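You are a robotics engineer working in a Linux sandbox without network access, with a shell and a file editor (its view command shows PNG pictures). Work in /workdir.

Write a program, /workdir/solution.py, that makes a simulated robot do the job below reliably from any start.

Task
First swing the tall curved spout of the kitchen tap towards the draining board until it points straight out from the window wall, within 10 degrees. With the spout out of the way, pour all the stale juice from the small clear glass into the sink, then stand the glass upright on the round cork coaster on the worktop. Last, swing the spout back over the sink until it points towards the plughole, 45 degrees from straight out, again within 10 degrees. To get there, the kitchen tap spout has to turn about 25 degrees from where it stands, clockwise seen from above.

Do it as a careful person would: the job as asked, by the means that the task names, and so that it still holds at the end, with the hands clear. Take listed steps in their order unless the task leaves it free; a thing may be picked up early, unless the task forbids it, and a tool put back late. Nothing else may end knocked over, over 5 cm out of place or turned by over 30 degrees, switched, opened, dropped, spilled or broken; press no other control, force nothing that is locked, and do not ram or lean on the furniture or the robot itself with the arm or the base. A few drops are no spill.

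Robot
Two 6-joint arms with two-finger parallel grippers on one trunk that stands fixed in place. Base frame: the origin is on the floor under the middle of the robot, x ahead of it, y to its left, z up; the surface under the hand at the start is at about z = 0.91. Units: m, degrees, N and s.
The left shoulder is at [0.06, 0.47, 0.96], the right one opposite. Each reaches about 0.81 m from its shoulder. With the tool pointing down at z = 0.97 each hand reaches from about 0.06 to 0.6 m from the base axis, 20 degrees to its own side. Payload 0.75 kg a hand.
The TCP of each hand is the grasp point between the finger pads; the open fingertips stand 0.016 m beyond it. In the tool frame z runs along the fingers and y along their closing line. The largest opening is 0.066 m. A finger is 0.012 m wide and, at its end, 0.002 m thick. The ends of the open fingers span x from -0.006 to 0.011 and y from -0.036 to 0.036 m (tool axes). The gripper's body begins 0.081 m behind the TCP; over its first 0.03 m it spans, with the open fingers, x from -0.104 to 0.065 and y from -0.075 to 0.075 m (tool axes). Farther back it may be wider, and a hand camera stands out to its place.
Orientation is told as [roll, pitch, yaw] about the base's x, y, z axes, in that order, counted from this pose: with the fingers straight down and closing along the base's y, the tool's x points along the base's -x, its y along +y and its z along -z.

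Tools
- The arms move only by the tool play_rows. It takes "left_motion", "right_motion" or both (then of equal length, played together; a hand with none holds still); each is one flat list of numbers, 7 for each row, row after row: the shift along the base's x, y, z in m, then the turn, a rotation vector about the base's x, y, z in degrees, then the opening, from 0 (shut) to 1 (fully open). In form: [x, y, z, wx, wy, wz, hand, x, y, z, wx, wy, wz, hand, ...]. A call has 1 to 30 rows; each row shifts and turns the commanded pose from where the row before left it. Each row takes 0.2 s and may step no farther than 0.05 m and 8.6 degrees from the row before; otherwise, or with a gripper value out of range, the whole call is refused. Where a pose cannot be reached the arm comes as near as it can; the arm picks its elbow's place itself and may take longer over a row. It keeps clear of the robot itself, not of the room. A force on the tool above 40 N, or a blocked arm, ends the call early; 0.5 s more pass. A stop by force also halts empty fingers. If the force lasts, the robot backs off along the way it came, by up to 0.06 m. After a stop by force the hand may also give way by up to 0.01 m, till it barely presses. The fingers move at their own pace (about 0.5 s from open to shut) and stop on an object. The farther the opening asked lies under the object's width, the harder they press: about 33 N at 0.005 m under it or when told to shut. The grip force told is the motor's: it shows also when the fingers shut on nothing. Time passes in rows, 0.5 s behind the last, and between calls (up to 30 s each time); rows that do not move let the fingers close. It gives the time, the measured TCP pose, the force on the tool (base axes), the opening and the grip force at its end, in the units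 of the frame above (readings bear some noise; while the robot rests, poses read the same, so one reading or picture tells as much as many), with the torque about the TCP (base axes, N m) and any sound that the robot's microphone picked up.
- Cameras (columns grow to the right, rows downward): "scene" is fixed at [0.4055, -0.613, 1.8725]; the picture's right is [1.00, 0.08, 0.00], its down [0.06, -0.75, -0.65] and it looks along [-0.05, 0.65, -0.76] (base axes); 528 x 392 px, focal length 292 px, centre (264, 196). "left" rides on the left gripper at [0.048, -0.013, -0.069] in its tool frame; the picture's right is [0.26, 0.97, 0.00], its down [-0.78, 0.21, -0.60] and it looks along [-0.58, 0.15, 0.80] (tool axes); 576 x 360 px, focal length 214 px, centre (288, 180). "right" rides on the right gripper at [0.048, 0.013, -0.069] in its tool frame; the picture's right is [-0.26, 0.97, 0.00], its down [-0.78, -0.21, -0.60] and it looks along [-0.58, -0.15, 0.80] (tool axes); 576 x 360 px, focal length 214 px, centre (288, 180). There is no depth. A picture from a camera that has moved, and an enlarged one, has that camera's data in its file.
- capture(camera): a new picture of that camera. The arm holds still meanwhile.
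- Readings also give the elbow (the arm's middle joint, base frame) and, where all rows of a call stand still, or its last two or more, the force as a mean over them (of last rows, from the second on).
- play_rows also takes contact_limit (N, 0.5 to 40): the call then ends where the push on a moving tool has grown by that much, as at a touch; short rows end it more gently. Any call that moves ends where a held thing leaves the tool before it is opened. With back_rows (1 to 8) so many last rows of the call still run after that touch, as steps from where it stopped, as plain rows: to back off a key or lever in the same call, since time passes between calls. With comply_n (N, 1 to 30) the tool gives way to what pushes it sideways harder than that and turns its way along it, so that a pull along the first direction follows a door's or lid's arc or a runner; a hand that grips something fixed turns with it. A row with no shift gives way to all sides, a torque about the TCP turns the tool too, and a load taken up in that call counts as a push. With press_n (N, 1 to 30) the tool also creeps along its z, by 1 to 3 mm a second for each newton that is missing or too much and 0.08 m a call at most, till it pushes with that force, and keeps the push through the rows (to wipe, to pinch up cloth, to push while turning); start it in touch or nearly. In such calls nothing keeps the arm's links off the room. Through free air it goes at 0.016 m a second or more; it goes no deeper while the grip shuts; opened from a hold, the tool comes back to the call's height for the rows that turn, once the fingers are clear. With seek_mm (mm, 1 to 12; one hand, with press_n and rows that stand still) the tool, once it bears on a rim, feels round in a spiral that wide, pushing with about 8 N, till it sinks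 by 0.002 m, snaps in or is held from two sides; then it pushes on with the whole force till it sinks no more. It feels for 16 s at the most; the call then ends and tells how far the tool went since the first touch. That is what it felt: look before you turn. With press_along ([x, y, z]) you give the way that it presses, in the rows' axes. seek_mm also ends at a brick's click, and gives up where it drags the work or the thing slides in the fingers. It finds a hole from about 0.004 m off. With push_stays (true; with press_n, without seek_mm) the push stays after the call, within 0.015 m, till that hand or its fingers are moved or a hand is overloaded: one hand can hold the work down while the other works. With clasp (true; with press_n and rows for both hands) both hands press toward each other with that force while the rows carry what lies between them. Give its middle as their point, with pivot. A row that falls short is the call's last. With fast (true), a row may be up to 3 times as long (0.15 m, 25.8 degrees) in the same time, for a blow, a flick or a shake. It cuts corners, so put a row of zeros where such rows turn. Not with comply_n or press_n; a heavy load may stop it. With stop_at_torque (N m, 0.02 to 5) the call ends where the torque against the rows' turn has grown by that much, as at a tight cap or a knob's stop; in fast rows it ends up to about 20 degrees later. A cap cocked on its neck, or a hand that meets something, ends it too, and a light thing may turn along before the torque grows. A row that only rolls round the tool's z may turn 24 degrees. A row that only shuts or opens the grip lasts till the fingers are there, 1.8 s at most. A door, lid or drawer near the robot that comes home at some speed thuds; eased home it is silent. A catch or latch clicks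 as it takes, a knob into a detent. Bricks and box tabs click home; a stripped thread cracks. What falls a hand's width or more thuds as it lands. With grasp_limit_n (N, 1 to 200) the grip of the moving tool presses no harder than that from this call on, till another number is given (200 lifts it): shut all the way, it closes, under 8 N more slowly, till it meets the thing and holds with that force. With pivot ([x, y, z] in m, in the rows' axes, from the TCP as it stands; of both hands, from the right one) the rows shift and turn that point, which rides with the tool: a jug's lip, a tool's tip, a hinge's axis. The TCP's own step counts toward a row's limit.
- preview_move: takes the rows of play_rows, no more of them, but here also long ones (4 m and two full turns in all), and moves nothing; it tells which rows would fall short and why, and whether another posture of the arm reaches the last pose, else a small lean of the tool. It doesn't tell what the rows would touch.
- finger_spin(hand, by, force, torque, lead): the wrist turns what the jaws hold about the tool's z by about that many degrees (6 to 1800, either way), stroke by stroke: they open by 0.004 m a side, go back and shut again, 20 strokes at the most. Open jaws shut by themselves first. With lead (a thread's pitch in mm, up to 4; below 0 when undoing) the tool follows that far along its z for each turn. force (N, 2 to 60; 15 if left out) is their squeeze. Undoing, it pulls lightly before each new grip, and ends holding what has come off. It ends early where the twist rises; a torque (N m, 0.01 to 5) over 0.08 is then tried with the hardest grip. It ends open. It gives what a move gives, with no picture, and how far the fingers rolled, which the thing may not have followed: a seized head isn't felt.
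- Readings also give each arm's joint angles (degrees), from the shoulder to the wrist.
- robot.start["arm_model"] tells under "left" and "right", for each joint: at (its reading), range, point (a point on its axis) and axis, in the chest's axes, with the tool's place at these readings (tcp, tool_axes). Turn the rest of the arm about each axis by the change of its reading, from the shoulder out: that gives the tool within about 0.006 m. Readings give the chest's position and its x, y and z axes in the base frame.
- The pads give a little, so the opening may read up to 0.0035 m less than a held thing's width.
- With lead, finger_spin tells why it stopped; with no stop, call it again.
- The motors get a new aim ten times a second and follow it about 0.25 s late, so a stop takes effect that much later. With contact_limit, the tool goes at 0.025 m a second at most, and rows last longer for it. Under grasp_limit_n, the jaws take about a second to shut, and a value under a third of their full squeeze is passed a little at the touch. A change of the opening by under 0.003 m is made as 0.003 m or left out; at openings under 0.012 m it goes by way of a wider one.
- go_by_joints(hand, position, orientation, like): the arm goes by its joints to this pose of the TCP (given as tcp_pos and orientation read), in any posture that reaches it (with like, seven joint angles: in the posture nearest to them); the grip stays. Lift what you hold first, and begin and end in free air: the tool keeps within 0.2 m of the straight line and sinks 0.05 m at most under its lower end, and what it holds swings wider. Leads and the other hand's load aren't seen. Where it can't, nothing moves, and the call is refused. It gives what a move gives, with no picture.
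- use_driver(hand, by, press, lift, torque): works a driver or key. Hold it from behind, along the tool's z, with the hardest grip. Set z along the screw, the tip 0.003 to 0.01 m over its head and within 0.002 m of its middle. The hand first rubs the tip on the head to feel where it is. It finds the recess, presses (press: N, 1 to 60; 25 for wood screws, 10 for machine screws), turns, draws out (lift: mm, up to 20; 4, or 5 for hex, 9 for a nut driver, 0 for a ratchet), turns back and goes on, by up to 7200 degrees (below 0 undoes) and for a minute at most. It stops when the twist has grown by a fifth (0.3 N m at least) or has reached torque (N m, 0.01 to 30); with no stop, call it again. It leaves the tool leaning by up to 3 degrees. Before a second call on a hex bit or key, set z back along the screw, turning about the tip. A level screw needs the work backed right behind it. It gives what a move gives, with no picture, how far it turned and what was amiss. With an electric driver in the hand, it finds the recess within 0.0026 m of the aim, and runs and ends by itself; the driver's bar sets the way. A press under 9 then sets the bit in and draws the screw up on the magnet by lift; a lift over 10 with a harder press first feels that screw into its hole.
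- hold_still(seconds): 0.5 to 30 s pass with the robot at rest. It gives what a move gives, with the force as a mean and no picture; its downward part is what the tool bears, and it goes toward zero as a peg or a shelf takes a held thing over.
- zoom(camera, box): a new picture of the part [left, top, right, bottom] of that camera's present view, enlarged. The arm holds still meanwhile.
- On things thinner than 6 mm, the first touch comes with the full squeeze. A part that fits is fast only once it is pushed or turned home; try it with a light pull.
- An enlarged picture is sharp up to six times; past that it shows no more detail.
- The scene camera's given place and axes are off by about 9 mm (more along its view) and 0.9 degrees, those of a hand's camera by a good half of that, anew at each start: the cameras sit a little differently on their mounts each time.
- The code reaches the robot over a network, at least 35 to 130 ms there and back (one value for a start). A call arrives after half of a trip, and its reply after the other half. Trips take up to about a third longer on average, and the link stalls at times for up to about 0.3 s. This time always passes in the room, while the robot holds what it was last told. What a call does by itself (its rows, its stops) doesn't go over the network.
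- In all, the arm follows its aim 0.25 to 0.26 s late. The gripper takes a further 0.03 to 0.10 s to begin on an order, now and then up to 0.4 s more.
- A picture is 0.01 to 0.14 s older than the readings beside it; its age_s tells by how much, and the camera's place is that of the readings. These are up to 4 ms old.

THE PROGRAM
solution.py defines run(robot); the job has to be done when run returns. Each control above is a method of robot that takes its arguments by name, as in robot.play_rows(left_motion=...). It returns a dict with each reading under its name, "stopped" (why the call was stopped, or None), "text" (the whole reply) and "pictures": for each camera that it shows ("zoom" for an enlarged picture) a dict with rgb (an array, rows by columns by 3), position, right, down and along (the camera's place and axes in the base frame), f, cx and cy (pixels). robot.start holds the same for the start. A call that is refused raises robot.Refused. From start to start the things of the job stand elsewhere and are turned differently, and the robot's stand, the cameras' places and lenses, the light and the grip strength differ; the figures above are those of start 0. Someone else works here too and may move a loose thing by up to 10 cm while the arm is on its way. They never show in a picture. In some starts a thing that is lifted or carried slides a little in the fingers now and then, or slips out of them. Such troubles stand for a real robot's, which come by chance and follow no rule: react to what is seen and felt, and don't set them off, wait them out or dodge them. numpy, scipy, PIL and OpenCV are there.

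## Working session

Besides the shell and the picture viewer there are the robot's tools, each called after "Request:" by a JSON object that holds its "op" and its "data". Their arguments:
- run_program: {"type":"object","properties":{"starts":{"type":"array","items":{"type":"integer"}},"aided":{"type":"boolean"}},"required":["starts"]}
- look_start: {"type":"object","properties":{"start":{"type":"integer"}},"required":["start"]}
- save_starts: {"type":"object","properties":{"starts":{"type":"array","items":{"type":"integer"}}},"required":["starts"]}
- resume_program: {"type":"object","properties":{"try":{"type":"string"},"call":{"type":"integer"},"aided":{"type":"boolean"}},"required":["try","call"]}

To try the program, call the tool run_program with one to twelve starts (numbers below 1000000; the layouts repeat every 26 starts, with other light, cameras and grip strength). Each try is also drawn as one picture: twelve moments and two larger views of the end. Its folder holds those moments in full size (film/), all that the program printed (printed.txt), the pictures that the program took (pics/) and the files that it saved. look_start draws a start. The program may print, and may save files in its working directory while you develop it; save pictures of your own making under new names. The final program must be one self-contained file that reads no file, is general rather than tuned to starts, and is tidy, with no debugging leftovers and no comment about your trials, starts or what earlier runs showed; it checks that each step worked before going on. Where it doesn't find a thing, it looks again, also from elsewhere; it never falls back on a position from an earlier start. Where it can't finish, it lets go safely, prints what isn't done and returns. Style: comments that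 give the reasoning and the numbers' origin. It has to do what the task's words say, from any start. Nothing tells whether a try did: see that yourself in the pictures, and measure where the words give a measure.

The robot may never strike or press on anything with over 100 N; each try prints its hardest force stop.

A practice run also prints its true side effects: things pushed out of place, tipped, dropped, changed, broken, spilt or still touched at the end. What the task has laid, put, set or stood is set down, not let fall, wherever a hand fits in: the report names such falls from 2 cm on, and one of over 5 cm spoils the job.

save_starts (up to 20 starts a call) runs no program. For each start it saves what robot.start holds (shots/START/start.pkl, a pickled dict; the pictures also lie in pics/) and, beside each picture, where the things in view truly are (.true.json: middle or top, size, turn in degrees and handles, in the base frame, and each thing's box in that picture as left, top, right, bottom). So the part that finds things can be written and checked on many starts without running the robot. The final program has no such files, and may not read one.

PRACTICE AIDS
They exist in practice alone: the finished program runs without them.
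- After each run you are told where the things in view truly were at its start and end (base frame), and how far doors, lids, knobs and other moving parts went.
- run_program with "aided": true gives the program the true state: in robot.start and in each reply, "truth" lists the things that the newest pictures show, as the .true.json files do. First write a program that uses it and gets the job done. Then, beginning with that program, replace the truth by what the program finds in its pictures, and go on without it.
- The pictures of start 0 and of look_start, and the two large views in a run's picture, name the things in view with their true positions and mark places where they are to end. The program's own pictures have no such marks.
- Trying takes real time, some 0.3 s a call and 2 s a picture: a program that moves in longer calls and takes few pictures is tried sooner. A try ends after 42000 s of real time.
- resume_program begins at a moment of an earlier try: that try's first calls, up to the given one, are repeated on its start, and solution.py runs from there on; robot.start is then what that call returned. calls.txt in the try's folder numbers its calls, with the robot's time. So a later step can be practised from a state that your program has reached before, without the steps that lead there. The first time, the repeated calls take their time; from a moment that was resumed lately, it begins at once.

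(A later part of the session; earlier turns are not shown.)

View /workdir/pics/m0.png

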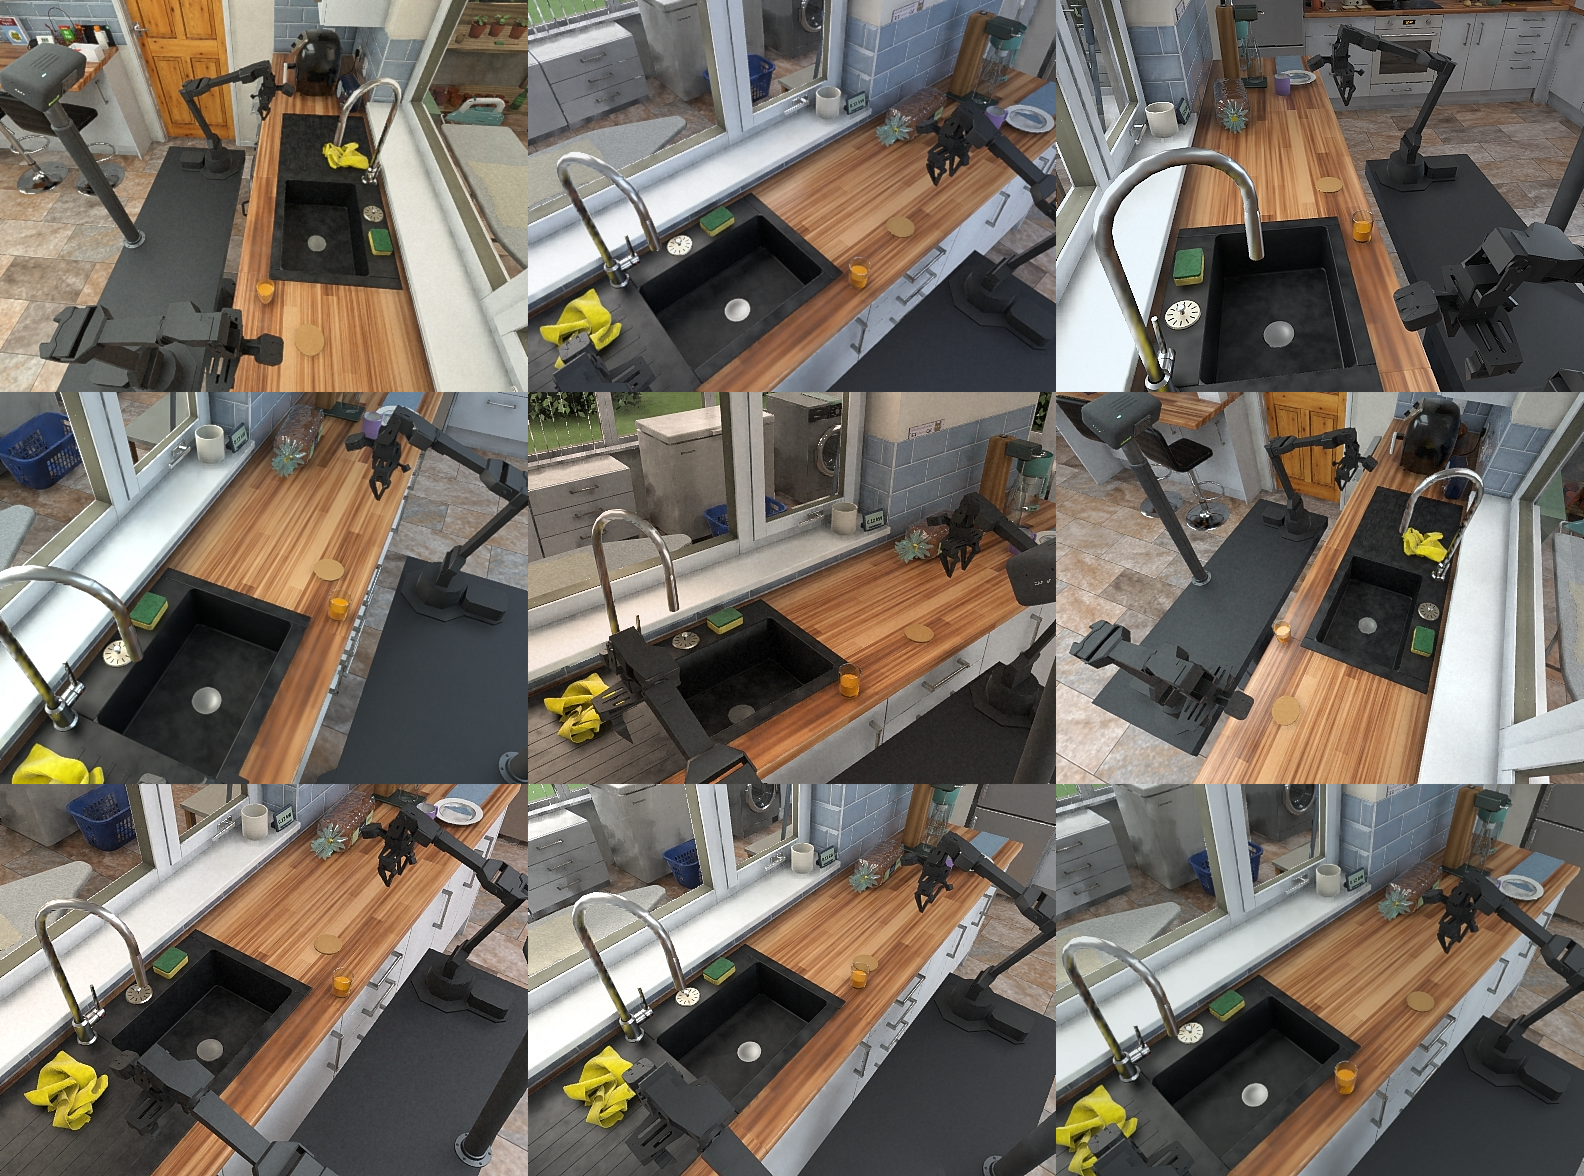

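View /workdir/pics/m1.png

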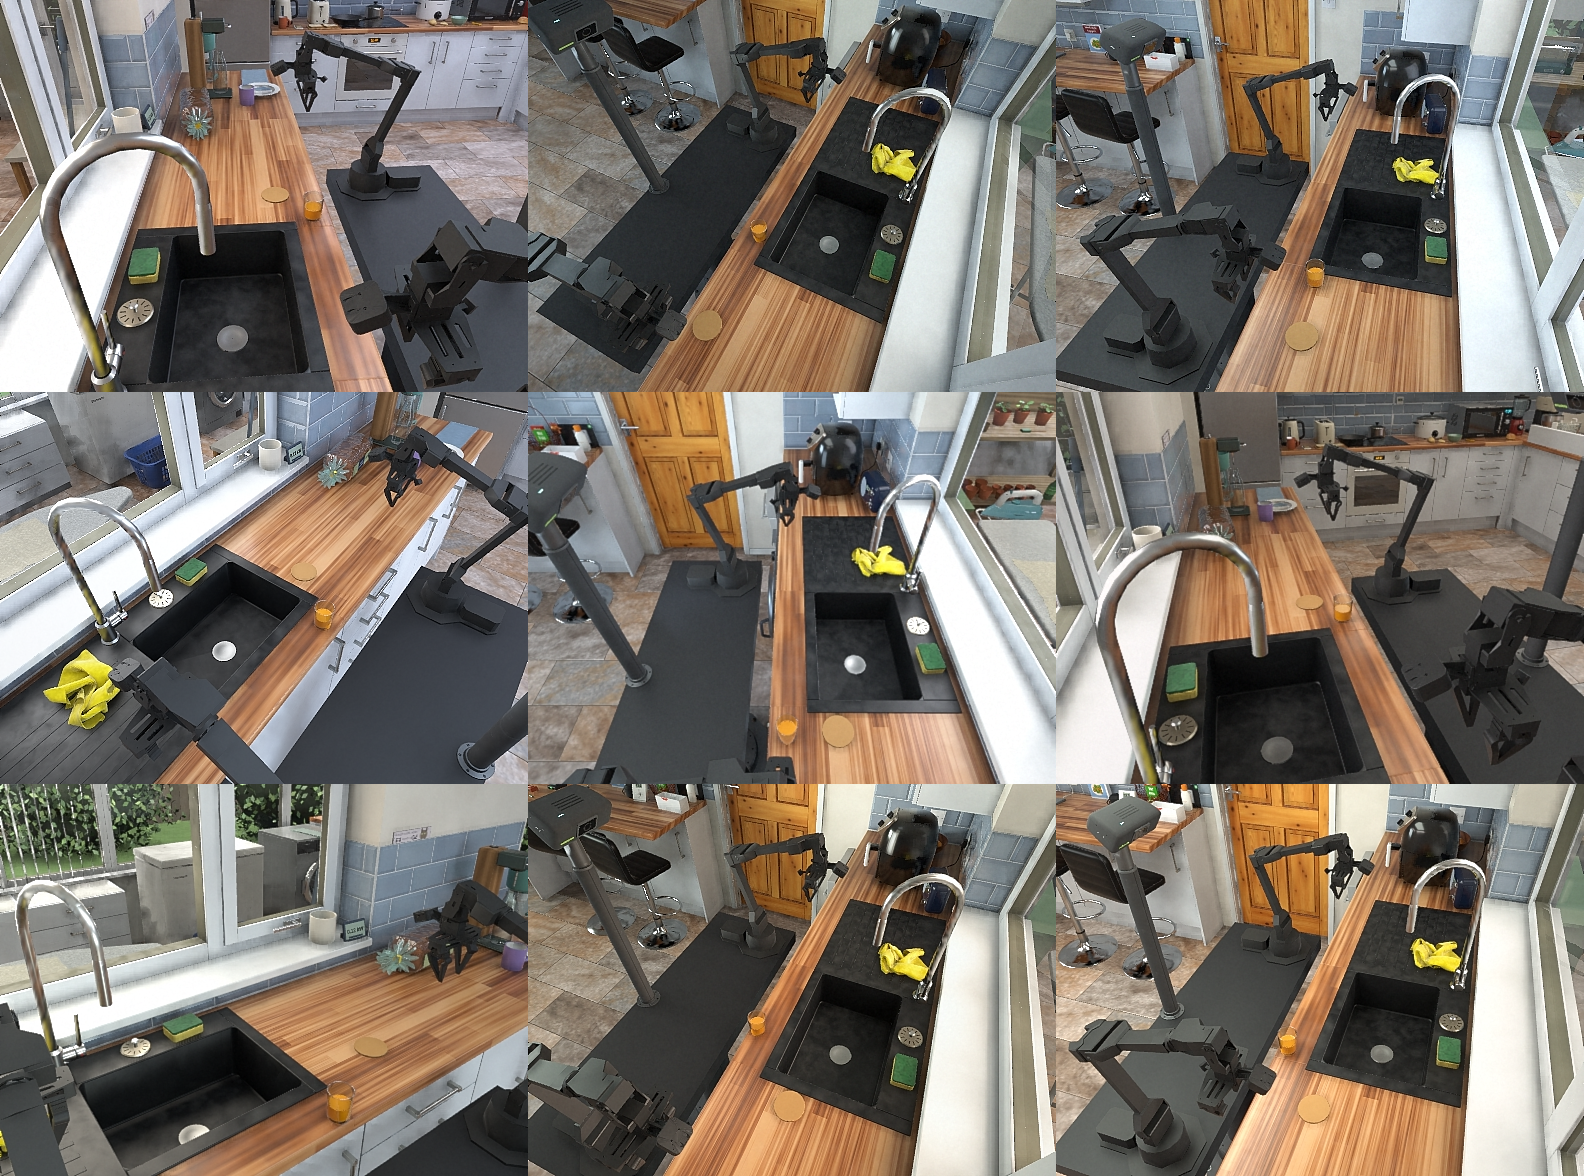

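```bash
cd /workdir; python3 - <<'E'
from PIL import Image
W=Image.new('RGB',(576*3,360*3))
for i,s in enumerate([0,4,11]):
    W.paste(Image.open(f'/workdir/shots/{s}/pics/000_left.png'),(0,i*360))
    W.paste(Image.open(f'/workdir/shots/{s}/pics/000_right.png'),(576,i*360))
    W.paste(Image.open(f'/workdir/shots/{s+1}/pics/000_right.png'),(576*2,i*360))
W.save(f'/workdir/pics/h0.png')
E
python3 - <<'E'
import pickle,numpy as np
for s in range(0,40,3):
    d=pickle.load(open(f'/workdir/shots/{s}/start.pkl','rb'))
    print(s,d['left_tcp_pos'],d['right_tcp_pos'],d['chest position'],[(c,p['f'],p['rgb'].shape[:2]) for c,p in d['pictures'].items()],d['pictures']['right']['position'],d['pictures']['right']['along'])
E
```

```text
0 [0.3002, 0.4696, 1.1584] [0.3003, -0.4696, 1.1587] [-0.0002, 0.0, 0.9599] [('scene', 292.3, (392, 528)), ('right', 213.6, (360, 576)), ('left', 213.6, (360, 576))] [ 0.2528 -0.4568  1.2285] [ 0.5722 -0.152  -0.8058]
3 [0.3005, 0.4696, 1.1584] [0.3008, -0.4703, 1.1584] [-0.0, 0.0002, 0.9599] [('scene', 453.1, (392, 528)), ('right', 213.6, (360, 576)), ('left', 213.6, (360, 576))] [ 0.2537 -0.457   1.228 ] [ 0.5729 -0.1548 -0.8049]
6 [0.3005, 0.47, 1.158] [0.3001, -0.4699, 1.158] [-0.0001, 0.0001, 0.9599] [('scene', 538.5, (392, 528)), ('right', 213.6, (360, 576)), ('left', 213.6, (360, 576))] [ 0.2528 -0.4575  1.2279] [ 0.5709 -0.151  -0.807 ]
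9 [0.3004, 0.4704, 1.1574] [0.3004, -0.4697, 1.1585] [0.0001, 0.0001, 0.9601] [('scene', 408.8, (392, 528)), ('right', 213.6, (360, 576)), ('left', 213.6, (360, 576))] [ 0.2529 -0.4567  1.2284] [ 0.5728 -0.1506 -0.8058]
12 [0.3005, 0.4698, 1.1584] [0.3006, -0.4702, 1.1581] [-0.0, 0.0, 0.96] [('scene', 380.3, (392, 528)), ('right', 213.6, (360, 576)), ('left', 213.6, (360, 576))] [ 0.2534 -0.4572  1.228 ] [ 0.5705 -0.155  -0.8065]
15 [0.3002, 0.47, 1.1581] [0.3005, -0.4697, 1.158] [-0.0001, 0.0, 0.96] [('scene', 479.3, (392, 528)), ('right', 213.6, (360, 576)), ('left', 213.6, (360, 576))] [ 0.2534 -0.4574  1.2278] [ 0.5713 -0.1532 -0.8064]
18 [0.3007, 0.47, 1.1577] [0.3004, -0.4699, 1.1585] [-0.0001, 0.0001, 0.9598] [('scene', 315.4, (392, 528)), ('right', 213.6, (360, 576)), ('left', 213.6, (360, 576))] [ 0.2532 -0.4576  1.2283] [ 0.572  -0.1533 -0.8058]
21 [0.3004, 0.4705, 1.1576] [0.3006, -0.4706, 1.1586] [-0.0, -0.0, 0.96] [('scene', 412.2, (392, 528)), ('right', 213.6, (360, 576)), ('left', 213.6, (360, 576))] [ 0.2534 -0.4578  1.2282] [ 0.5722 -0.1577 -0.8049]
24 [0.3003, 0.4697, 1.1586] [0.3008, -0.4701, 1.1584] [-0.0002, 0.0, 0.9602] [('scene', 386.6, (392, 528)), ('right', 213.6, (360, 576)), ('left', 213.6, (360, 576))] [ 0.253  -0.4574  1.2281] [ 0.5727 -0.1542 -0.8052]
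27 [0.3006, 0.4705, 1.1578] [0.3004, -0.4704, 1.1588] [0.0001, 0.0001, 0.9599] [('scene', 377.8, (392, 528)), ('right', 213.6, (360, 576)), ('left', 213.6, (360, 576))] [ 0.2526 -0.4575  1.2283] [ 0.5741 -0.1531 -0.8044]
30 [0.3001, 0.4702, 1.1583] [0.3005, -0.4702, 1.1583] [-0.0, -0.0, 0.9599] [('scene', 387.0, (392, 528)), ('right', 213.6, (360, 576)), ('left', 213.6, (360, 576))] [ 0.2529 -0.4574  1.228 ] [ 0.5695 -0.1572 -0.8068]
33 [0.3004, 0.4703, 1.1577] [0.3006, -0.4706, 1.1585] [-0.0001, -0.0, 0.9602] [('scene', 288.3, (392, 528)), ('right', 213.6, (360, 576)), ('left', 213.6, (360, 576))] [ 0.253  -0.4575  1.2282] [ 0.5737 -0.153  -0.8047]
36 [0.3002, 0.4705, 1.158] [0.3006, -0.47, 1.1581] [-0.0, 0.0, 0.9601] [('scene', 466.1, (392, 528)), ('right', 213.6, (360, 576)), ('left', 213.6, (360, 576))] [ 0.2534 -0.4575  1.228 ] [ 0.5704 -0.1548 -0.8065]
39 [0.3005, 0.4699, 1.1577] [0.3004, -0.4704, 1.1584] [-0.0001, -0.0001, 0.9599] [('scene', 538.5, (392, 528)), ('right', 213.6, (360, 576)), ('left', 213.6, (360, 576))] [ 0.2532 -0.458   1.2279] [ 0.5722 -0.154  -0.8055]
```

View /workdir/pics/h0.png

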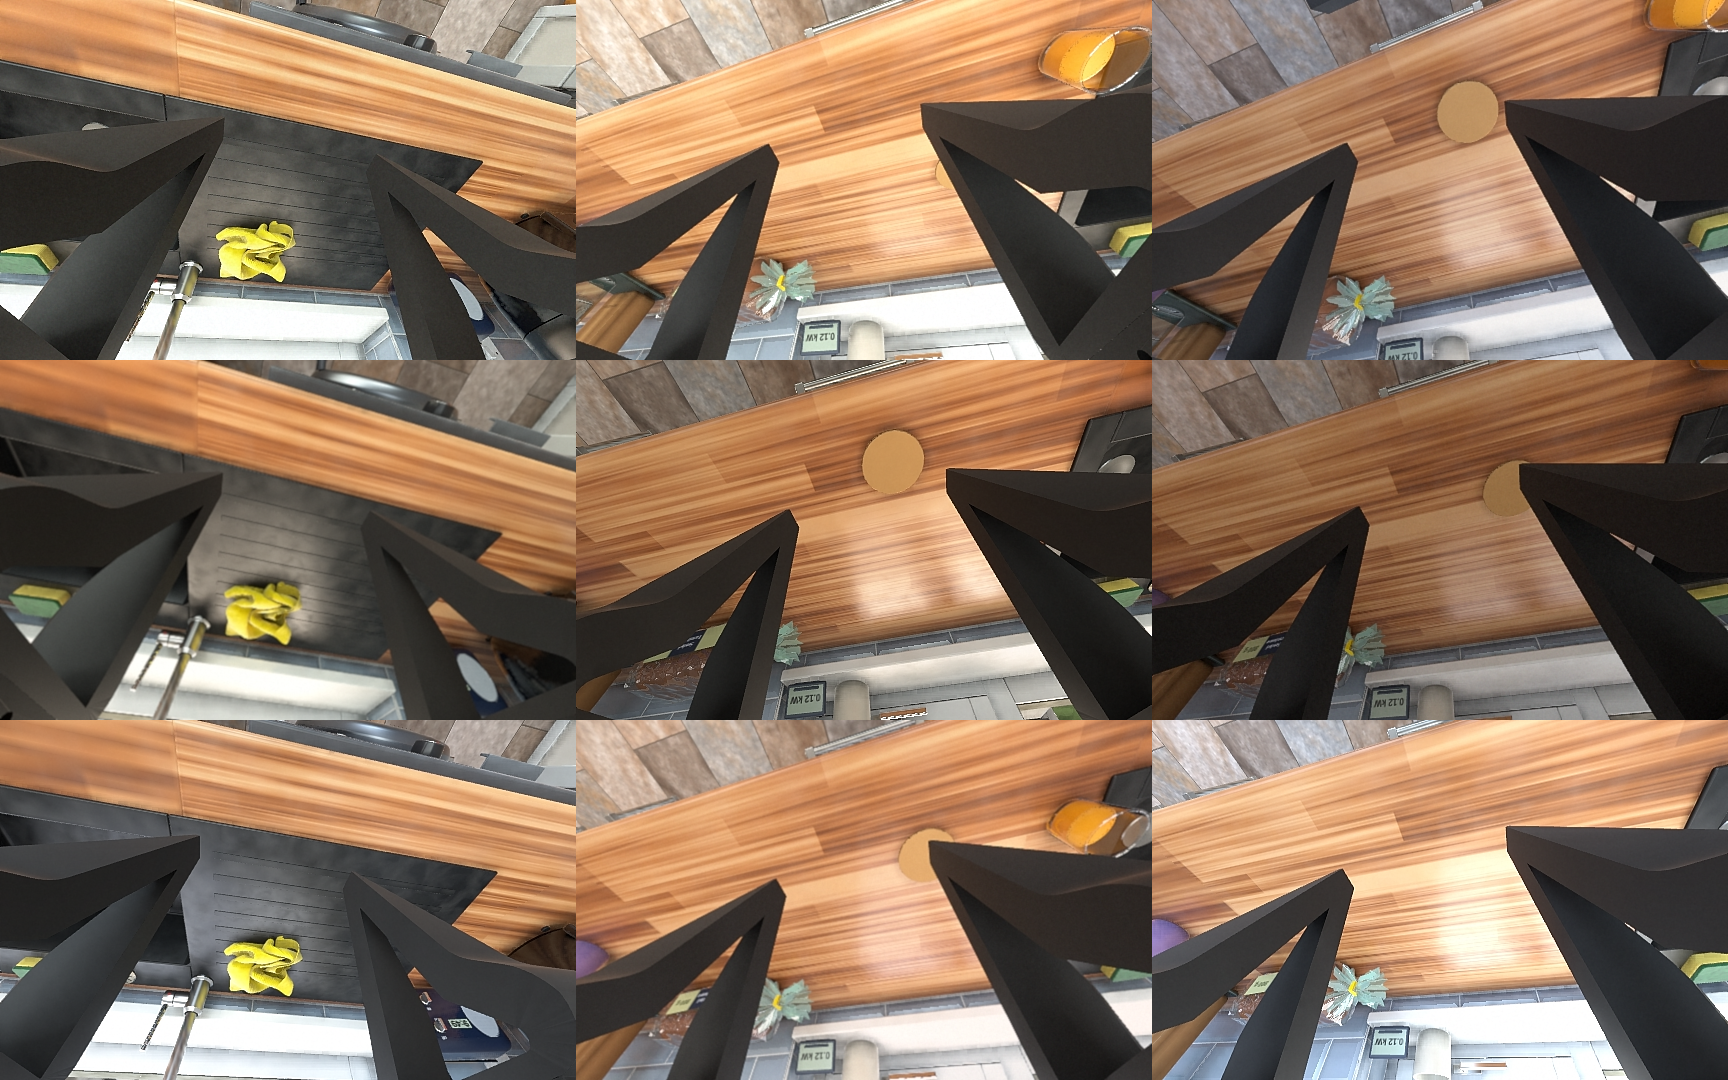

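```bash
cd /workdir; mkdir -p dev; cat > solution.py <<'E'
import numpy as np, pickle
from scipy.spatial.transform import Rotation as Rot
R0=np.diag([-1.,1,-1])
LOG=[]
def proj(p,X):
    d=np.asarray(X)-p['position']; return np.array([p['cx']+p['f']*d@p['right']/(d@p['along']),p['cy']+p['f']*d@p['down']/(d@p['along'])])
def pose(r,h): return np.array(r[h+'_tcp_pos']), Rot.from_euler('xyz',r[h+'_orientation'],degrees=True).as_matrix()@R0
def tool(az,el):
    az,el=np.radians([az,el]); z=np.array([np.cos(az)*np.cos(el),np.sin(az)*np.cos(el),-np.sin(el)]); y=np.array([-np.sin(az),np.cos(az),0]); return np.c_[np.cross(y,z),y,z]
def run(robot):
    st=robot.start; T={t['name']:t for t in st['truth']}
    print(st['truth'])
    sc=st['pictures']['scene']
    def log(n,r): LOG.append((n,r)); return r
    g=np.array(T['small glass']['centre'])
    for n,X,w in (('glass',g,30),('tap',[.69,.31,1.15],130),('grip',[.3,-.47,1.25],70),('coaster',T['coaster']['centre'],40)):
        u=proj(sc,X); box=[max(0,u[0]-w),max(0,u[1]-w),min(528,u[0]+w),min(392,u[1]+w)]
        r=log(n,robot.zoom(camera='scene',box=[int(b) for b in box])); print(n,r['text'],{k:(v if k!='rgb' else v.shape) for k,v in r['pictures']['zoom'].items()})
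    for o in (0.5,0.0,1.0):
        r=log('o',robot.play_rows(left_motion=[0,0,0,0,0,0,o]*4,right_motion=[0,0,0,0,0,0,o]*4)); print(r['text'],list(r['pictures']))
        log('capr',robot.capture(camera='right')); log('capl',robot.capture(camera='left'))
    def go(h,p,R,o=1):
        nonlocal r
        p0,Ra=pose(r,h); d=p-p0; w=np.degrees(Rot.from_matrix(R@Ra.T).as_rotvec())
        n=int(max(np.linalg.norm(d)/.03,np.linalg.norm(w)/6))+1
        r=log('go',robot.play_rows(**{h+'_motion':(list(d/n)+list(w/n)+[o])*n}))
        p1,R1=pose(r,h); print(h,'err',np.round(p1-p,4),np.round(np.degrees(Rot.from_matrix(R1@R.T).as_rotvec()),1),r['stopped'],r[h+'_force'],r[h+'_joint angles'],r['t'])
    az=np.degrees(np.arctan2(g[1]+.47,g[0]-.06))
    for el,back in ((60,.13),(45,.10),(35,.10),(35,.06)):
        R=tool(az,el)
        for k in range(3): go('right',g-R[:,2]*back,R)
        log('capr',robot.capture(camera='right'))
    log('caps',robot.capture(camera='scene'))
    for p,az,el in (([.40,.40,1.25],-10,20),([.45,.32,1.27],-10,0),([.5,.27,1.27],0,0)):
        for k in range(2): go('left',np.array(p),tool(az,el))
        log('capl',robot.capture(camera='left'))
    log('caps',robot.capture(camera='scene'))
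    pickle.dump(LOG,open('log.pkl','wb'))
E
```

```text
(no output)
```

Request:
{"op": "run_program", "data": {"starts": [2], "aided": true}}

```text
start 2: the program ran to its end; ended at 28 s after 40 calls; force stops 0; side effects: none; picture: runs/004_start2/film.png
truly, at the start (base frame, m): kitchen tap spout middle [0.696, 0.309, 1.279], turned to 25.0 degrees (shut 0.0, open 60.0); small glass middle [0.314, -0.067, 0.948], turned -162.0 degrees; kitchen sink top [0.56, 0.098, 0.748], turned -90.0 degrees; coaster middle [0.365, -0.334, 0.913], turned 59.0 degrees; cutlery top drawer middle [0.476, -0.458, 0.779], slid to 0.0 (shut 0.0, open 0.42); dish cloth middle [0.667, 0.489, 0.932], its own corners [[0.576, 0.519, 0.918], [0.657, 0.452, 0.918], [0.791, 0.464, 0.918], [0.705, 0.522, 0.957]], 28% lying open
truly, at the end (base frame, m): kitchen tap spout middle [0.696, 0.309, 1.279], turned to 25.0 degrees (shut 0.0, open 60.0); small glass middle [0.314, -0.067, 0.948], turned -162.0 degrees; kitchen sink top [0.56, 0.098, 0.748], turned -90.0 degrees; coaster middle [0.365, -0.334, 0.913], turned 59.0 degrees; kitchen tap lever middle [0.772, 0.285, 0.986], turned to 0.0 degrees (shut 0.0, open 40.0); dish cloth middle [0.667, 0.489, 0.932], its own corners [[0.576, 0.519, 0.918], [0.657, 0.452, 0.918], [0.791, 0.464, 0.918], [0.705, 0.522, 0.957]], 28% lying open
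truly, parts that move: kitchen tap spout turns from 0 (shut) to 60 (open) degrees: 25 at the start, 25 to 25 on the way, 25 at the end; cutlery top drawer slides from 0 (shut) to 420 (open) mm: 0 at the start, 0 to 0 on the way, 0 at the end; kitchen tap lever turns from 0 (shut) to 40 (open) degrees: 0 at the start, 0 to 0 on the way, 0 at the end
7, 0.0, 108.9, 0.0]
right_elbow: [0.0171, -0.4698, 1.263]
left joints allow a turn about the tool's z of: [170.0, -170.0]
right joints allow a turn about the tool's z of: [170.0, -170.0]
chest position: [0.0001, 0.0001, 0.96]
chest axes: [[1.0, 0.0, 0.0], [0.0, 1.0, 0.0], [0.0, 0.0, 1.0]] []
right err [-0.0017 -0.0044 -0.0032] [-0.4  0.1 -0.5] None [-5.3, -11.2, -5.4] [57.8, -9.4, 0.0, 106.0, -0.4, 53.8, 0.6] 9.0
right err [-0.0016  0.0022 -0.0003] [ 0.2 -0.1  0.6] None [-8.2, -10.8, -5.7] [58.0, -8.6, 0.0, 104.8, 0.3, 53.6, -0.5] 9.8
right err [ 0.0002  0.0015 -0.0001] [ 0.2 -0.   0.4] None [-5.3, -5.9, -2.5] [57.8, -8.6, 0.0, 104.8, 0.3, 53.6, -0.6] 10.6
right err [ 0.0029  0.0024 -0.0038] [-1.   0.6 -0.2] None [7.2, 12.6, 1.4] [57.6, -13.0, 0.0, 123.8, 0.0, 25.4, 0.0] 11.9
right err [ 0.0015 -0.0008 -0.0001] [ 0.1  0.2 -0.4] None [8.6, 12.0, 2.5] [57.5, -14.3, 0.0, 124.9, 0.1, 24.4, 0.1] 12.7
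right err [-0.0001 -0.0002 -0.0003] [ 0.1 -0.2 -0. ] None [9.4, 11.4, 0.8] [57.8, -14.4, 0.0, 125.1, -0.1, 24.2, 0.0] 13.5
right err [-0.0009  0.0007  0.0016] [-0.1 -0.   0.6] None [6.2, 11.8, 0.2] [57.8, -17.4, 0.0, 135.7, 3.2, 6.9, -3.6] 14.5
right err [ 0.0002 -0.0007  0.0009] [ 0.4  0.1 -0.4] None [6.6, 9.3, 2.5] [57.7, -17.5, 0.0, 136.2, -1.2, 6.0, 1.6] 15.4
right err [ 0.0001 -0.0007  0.0008] [ 0.2 -0.4 -0.1] None [4.8, 6.7, -0.7] [57.8, -17.5, 0.0, 136.3, -2.0, 5.9, 1.9] 16.4
right err [-0.0028 -0.0049  0.0009] [ 0.1 -0.2 -0.1] None [-5.9, -10.0, -0.2] [57.8, -9.5, 0.0, 133.7, -6.6, 0.7, 6.5] 17.5
right err [0.0006 0.0017 0.0003] [ 0.2 -0.1  0. ] None [-6.1, -10.5, -2.7] [57.9, -8.1, 0.0, 132.3, -7.3, 0.6, 7.4] 18.4
right err [0.0005 0.0022 0.0006] [ 0.4  0.  -0. ] None [-1.8, -2.8, 0.4] [57.9, -8.1, 0.0, 132.3, -6.3, 0.6, 6.6] 19.2
left err [ 0.0037 -0.0003 -0.006 ] [0.2 1.2 0.1] None [10.6, -0.3, 9.8] [13.5, -35.4, 0.0, 110.5, -5.6, 36.3, 5.7] 22.3
left err [ 0.0008 -0.0004  0.    ] [-0.  -0.4  0.4] None [9.6, -1.2, 10.0] [14.1, -36.2, 0.0, 110.8, -7.2, 35.4, 7.3] 23.3
left err [-0.0061  0.0038  0.0084] [-0.6 -1.2 -0.1] None [-0.2, -0.2, 5.5] [30.7, -26.7, 0.0, 113.0, -83.9, 20.8, 83.3] 24.8
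left err [ 0.0001 -0.0037 -0.0029] [ 0.6 -0.  -0.2] None [-3.3, 3.3, -1.4] [31.4, -25.1, 0.0, 113.0, -84.4, 21.3, 83.3] 25.7
left err [ 0.0007  0.0019 -0.0055] [ 0.2  0.6 -0.4] None [-8.2, 8.2, -6.1] [39.2, -9.1, 0.0, 98.9, -88.8, 38.9, 88.7] 26.9
left err [ 0.0009 -0.0005  0.0006] [-0.   0.   0.2] None [-8.5, 8.8, -6.7] [39.8, -8.6, 0.0, 97.6, -88.6, 40.1, 88.3] 27.7
```

```bash
cd /workdir; ls runs/004_start2 runs/004_start2/pics | head -60; head -c 1500 runs/004_start2/calls.txt; grep -n -A22 '^glass' runs/004_start2/printed.txt | cut -c1-300 | head -50; cat > dev/mont.py <<'E'
import sys
from PIL import Image
def mont(files,out,cols=3,size=None):
    ims=[Image.open(f) if isinstance(f,str) else Image.fromarray(f) for f in files]
    if size: ims=[i.resize((int(i.width*size/i.height),size)) for i in ims]
    w=max(i.width for i in ims);h=max(i.height for i in ims)
    W=Image.new('RGB',(w*min(cols,len(ims)),h*((len(ims)+cols-1)//cols)))
    for k,i in enumerate(ims): W.paste(i,((k%cols)*w,(k//cols)*h))
    W.save(out)
if __name__=='__main__': mont(sys.argv[3:],sys.argv[1],int(sys.argv[2]))
E
python3 dev/mont.py pics/a.png 4 runs/004_start2/pics/*zoom*.png
```

```text
runs/004_start2:
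calls.txt
film
film.png
log.pkl
pics
printed.txt
solution.py

runs/004_start2/pics:
000_left.json
000_left.png
000_right.json
000_right.png
000_scene.json
000_scene.png
001_zoom.json
001_zoom.png
002_zoom.json
002_zoom.png
003_zoom.json
003_zoom.png
004_zoom.json
004_zoom.png
006_right.json
006_right.png
007_left.json
007_left.png
009_right.json
009_right.png
010_left.json
010_left.png
013_right.json
013_right.png
014_left.json
014_left.png
018_right.json
018_right.png
023_right.json
023_right.png
028_right.json
028_right.png
032_right.json
032_right.png
033_scene.json
033_scene.png
036_left.json
036_left.png
040_left.json
040_left.png
043_left.json
043_left.png
044_scene.json
044_scene.png
1 0.1 s zoom
2 0.2 s zoom
3 0.3 s zoom
4 0.3 s zoom
5 1.9 s play_rows
6 2.0 s capture
7 2.1 s capture
8 3.7 s play_rows
9 3.8 s capture
10 3.9 s capture
11 5.7 s play_rows
12 5.8 s capture
13 5.8 s capture
14 9.0 s play_rows
15 9.8 s play_rows
16 10.6 s play_rows
17 10.7 s capture
18 11.9 s play_rows
19 12.7 s play_rows
20 13.5 s play_rows
21 13.5 s capture
22 14.5 s play_rows
23 15.4 s play_rows
24 16.4 s play_rows
25 16.5 s capture
26 17.5 s play_rows
27 18.4 s play_rows
28 19.2 s play_rows
29 19.2 s capture
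30 19.3 s capture
31 22.3 s play_rows
32 23.3 s play_rows
33 23.4 s capture
34 24.8 s play_rows
35 25.7 s play_rows
36 25.8 s capture
37 26.9 s play_rows
38 27.7 s play_rows
39 27.8 s capture
40 27.9 s capture
2:glass 6.53 times; it has an f, cx and cy of its own {'position': array([0.5436, 0.7818, 1.6777]), 'right': array([-0.992,  0.126,  0.   ]), 'down': array([ 0.0731,  0.5759, -0.8142]), 'along': array([-0.1026, -0.8077, -0.5806]), 'f': 2732.6, 'cx': -23.5, 'cy': -13.1, 'age_s': 0.018, 'rgb': (392, 5
3-tap 1.77 times; it has an f, cx and cy of its own {'position': array([0.5436, 0.7818, 1.6777]), 'right': array([-0.992,  0.126,  0.   ]), 'down': array([ 0.0731,  0.5759, -0.8142]), 'along': array([-0.1026, -0.8077, -0.5806]), 'f': 738.5, 'cx': 466.2, 'cy': 45.9, 'age_s': 0.041, 'rgb': (392, 528, 
4-grip 2.84 times; it has an f, cx and cy of its own {'position': array([0.5436, 0.7818, 1.6777]), 'right': array([-0.992,  0.126,  0.   ]), 'down': array([ 0.0731,  0.5759, -0.8142]), 'along': array([-0.1026, -0.8077, -0.5806]), 'f': 1188.1, 'cx': 187.3, 'cy': 556.8, 'age_s': 0.031, 'rgb': (392, 52
5-coaster 4.90 times; it has an f, cx and cy of its own {'position': array([0.5436, 0.7818, 1.6777]), 'right': array([-0.992,  0.126,  0.   ]), 'down': array([ 0.0731,  0.5759, -0.8142]), 'along': array([-0.1026, -0.8077, -0.5806]), 'f': 2049.4, 'cx': 210.1, 'cy': 249.9, 'age_s': 0.045, 'rgb': (392,
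6-t: 1.9
7-left_tcp_pos: [0.3004, 0.4702, 1.1585]
8-left_orientation: [-0.1, 0.4, 0.0]
9-left_force: [-3.5, -1.1, -3.7]
10-left_mean force: [-3.69, -0.44, -4.91]
11-left_wrist_torque: [0.05, -0.21, 0.03]
12-left_opening: 0.0329
13-left_grasp_force: 0.1
14-left_joint angles: [-0.1, -19.3, 0.0, 90.8, 0.1, 108.9, -0.2]
15-left_elbow: [0.0171, 0.47, 1.2633]
16-right_tcp_pos: [0.3005, -0.47, 1.1583]
17-right_orientation: [0.0, 0.3, 0.0]
18-right_force: [-0.6, 0.0, -1.7]
19-right_mean force: [-1.21, -0.85, -1.75]
20-right_wrist_torque: [0.11, -0.22, 0.01]
21-right_opening: 0.0329
22-right_grasp_force: 0.0
23-right_joint angles: [0.0, -19.2, 0.0, 90.7, 0.0, 108.9, 0.0]
24-right_elbow: [0.0171, -0.4698, 1.263]
```

View /workdir/pics/a.png

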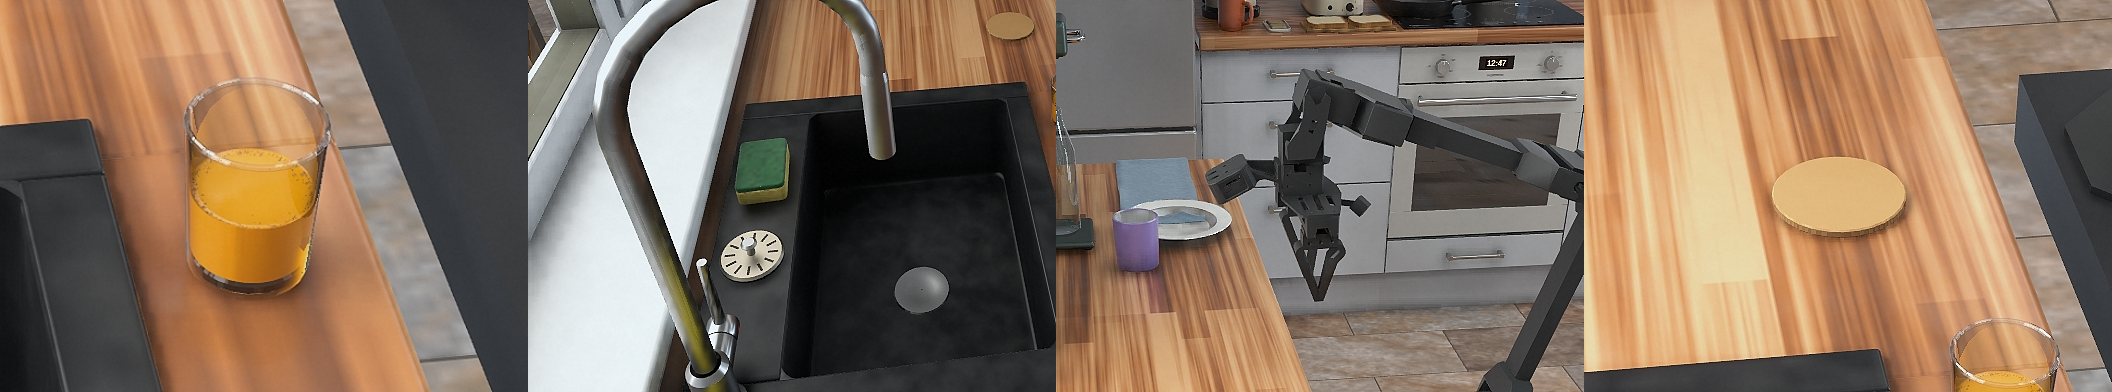

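```bash
cd /workdir/runs/004_start2/pics; python3 ../../../dev/mont.py /workdir/pics/a.png 3 006_right.png 009_right.png 018_right.png 023_right.png 028_right.png 032_right.png 036_left.png 040_left.png 043_left.png 033_scene.png 044_scene.png
```

```text
(no output)
```

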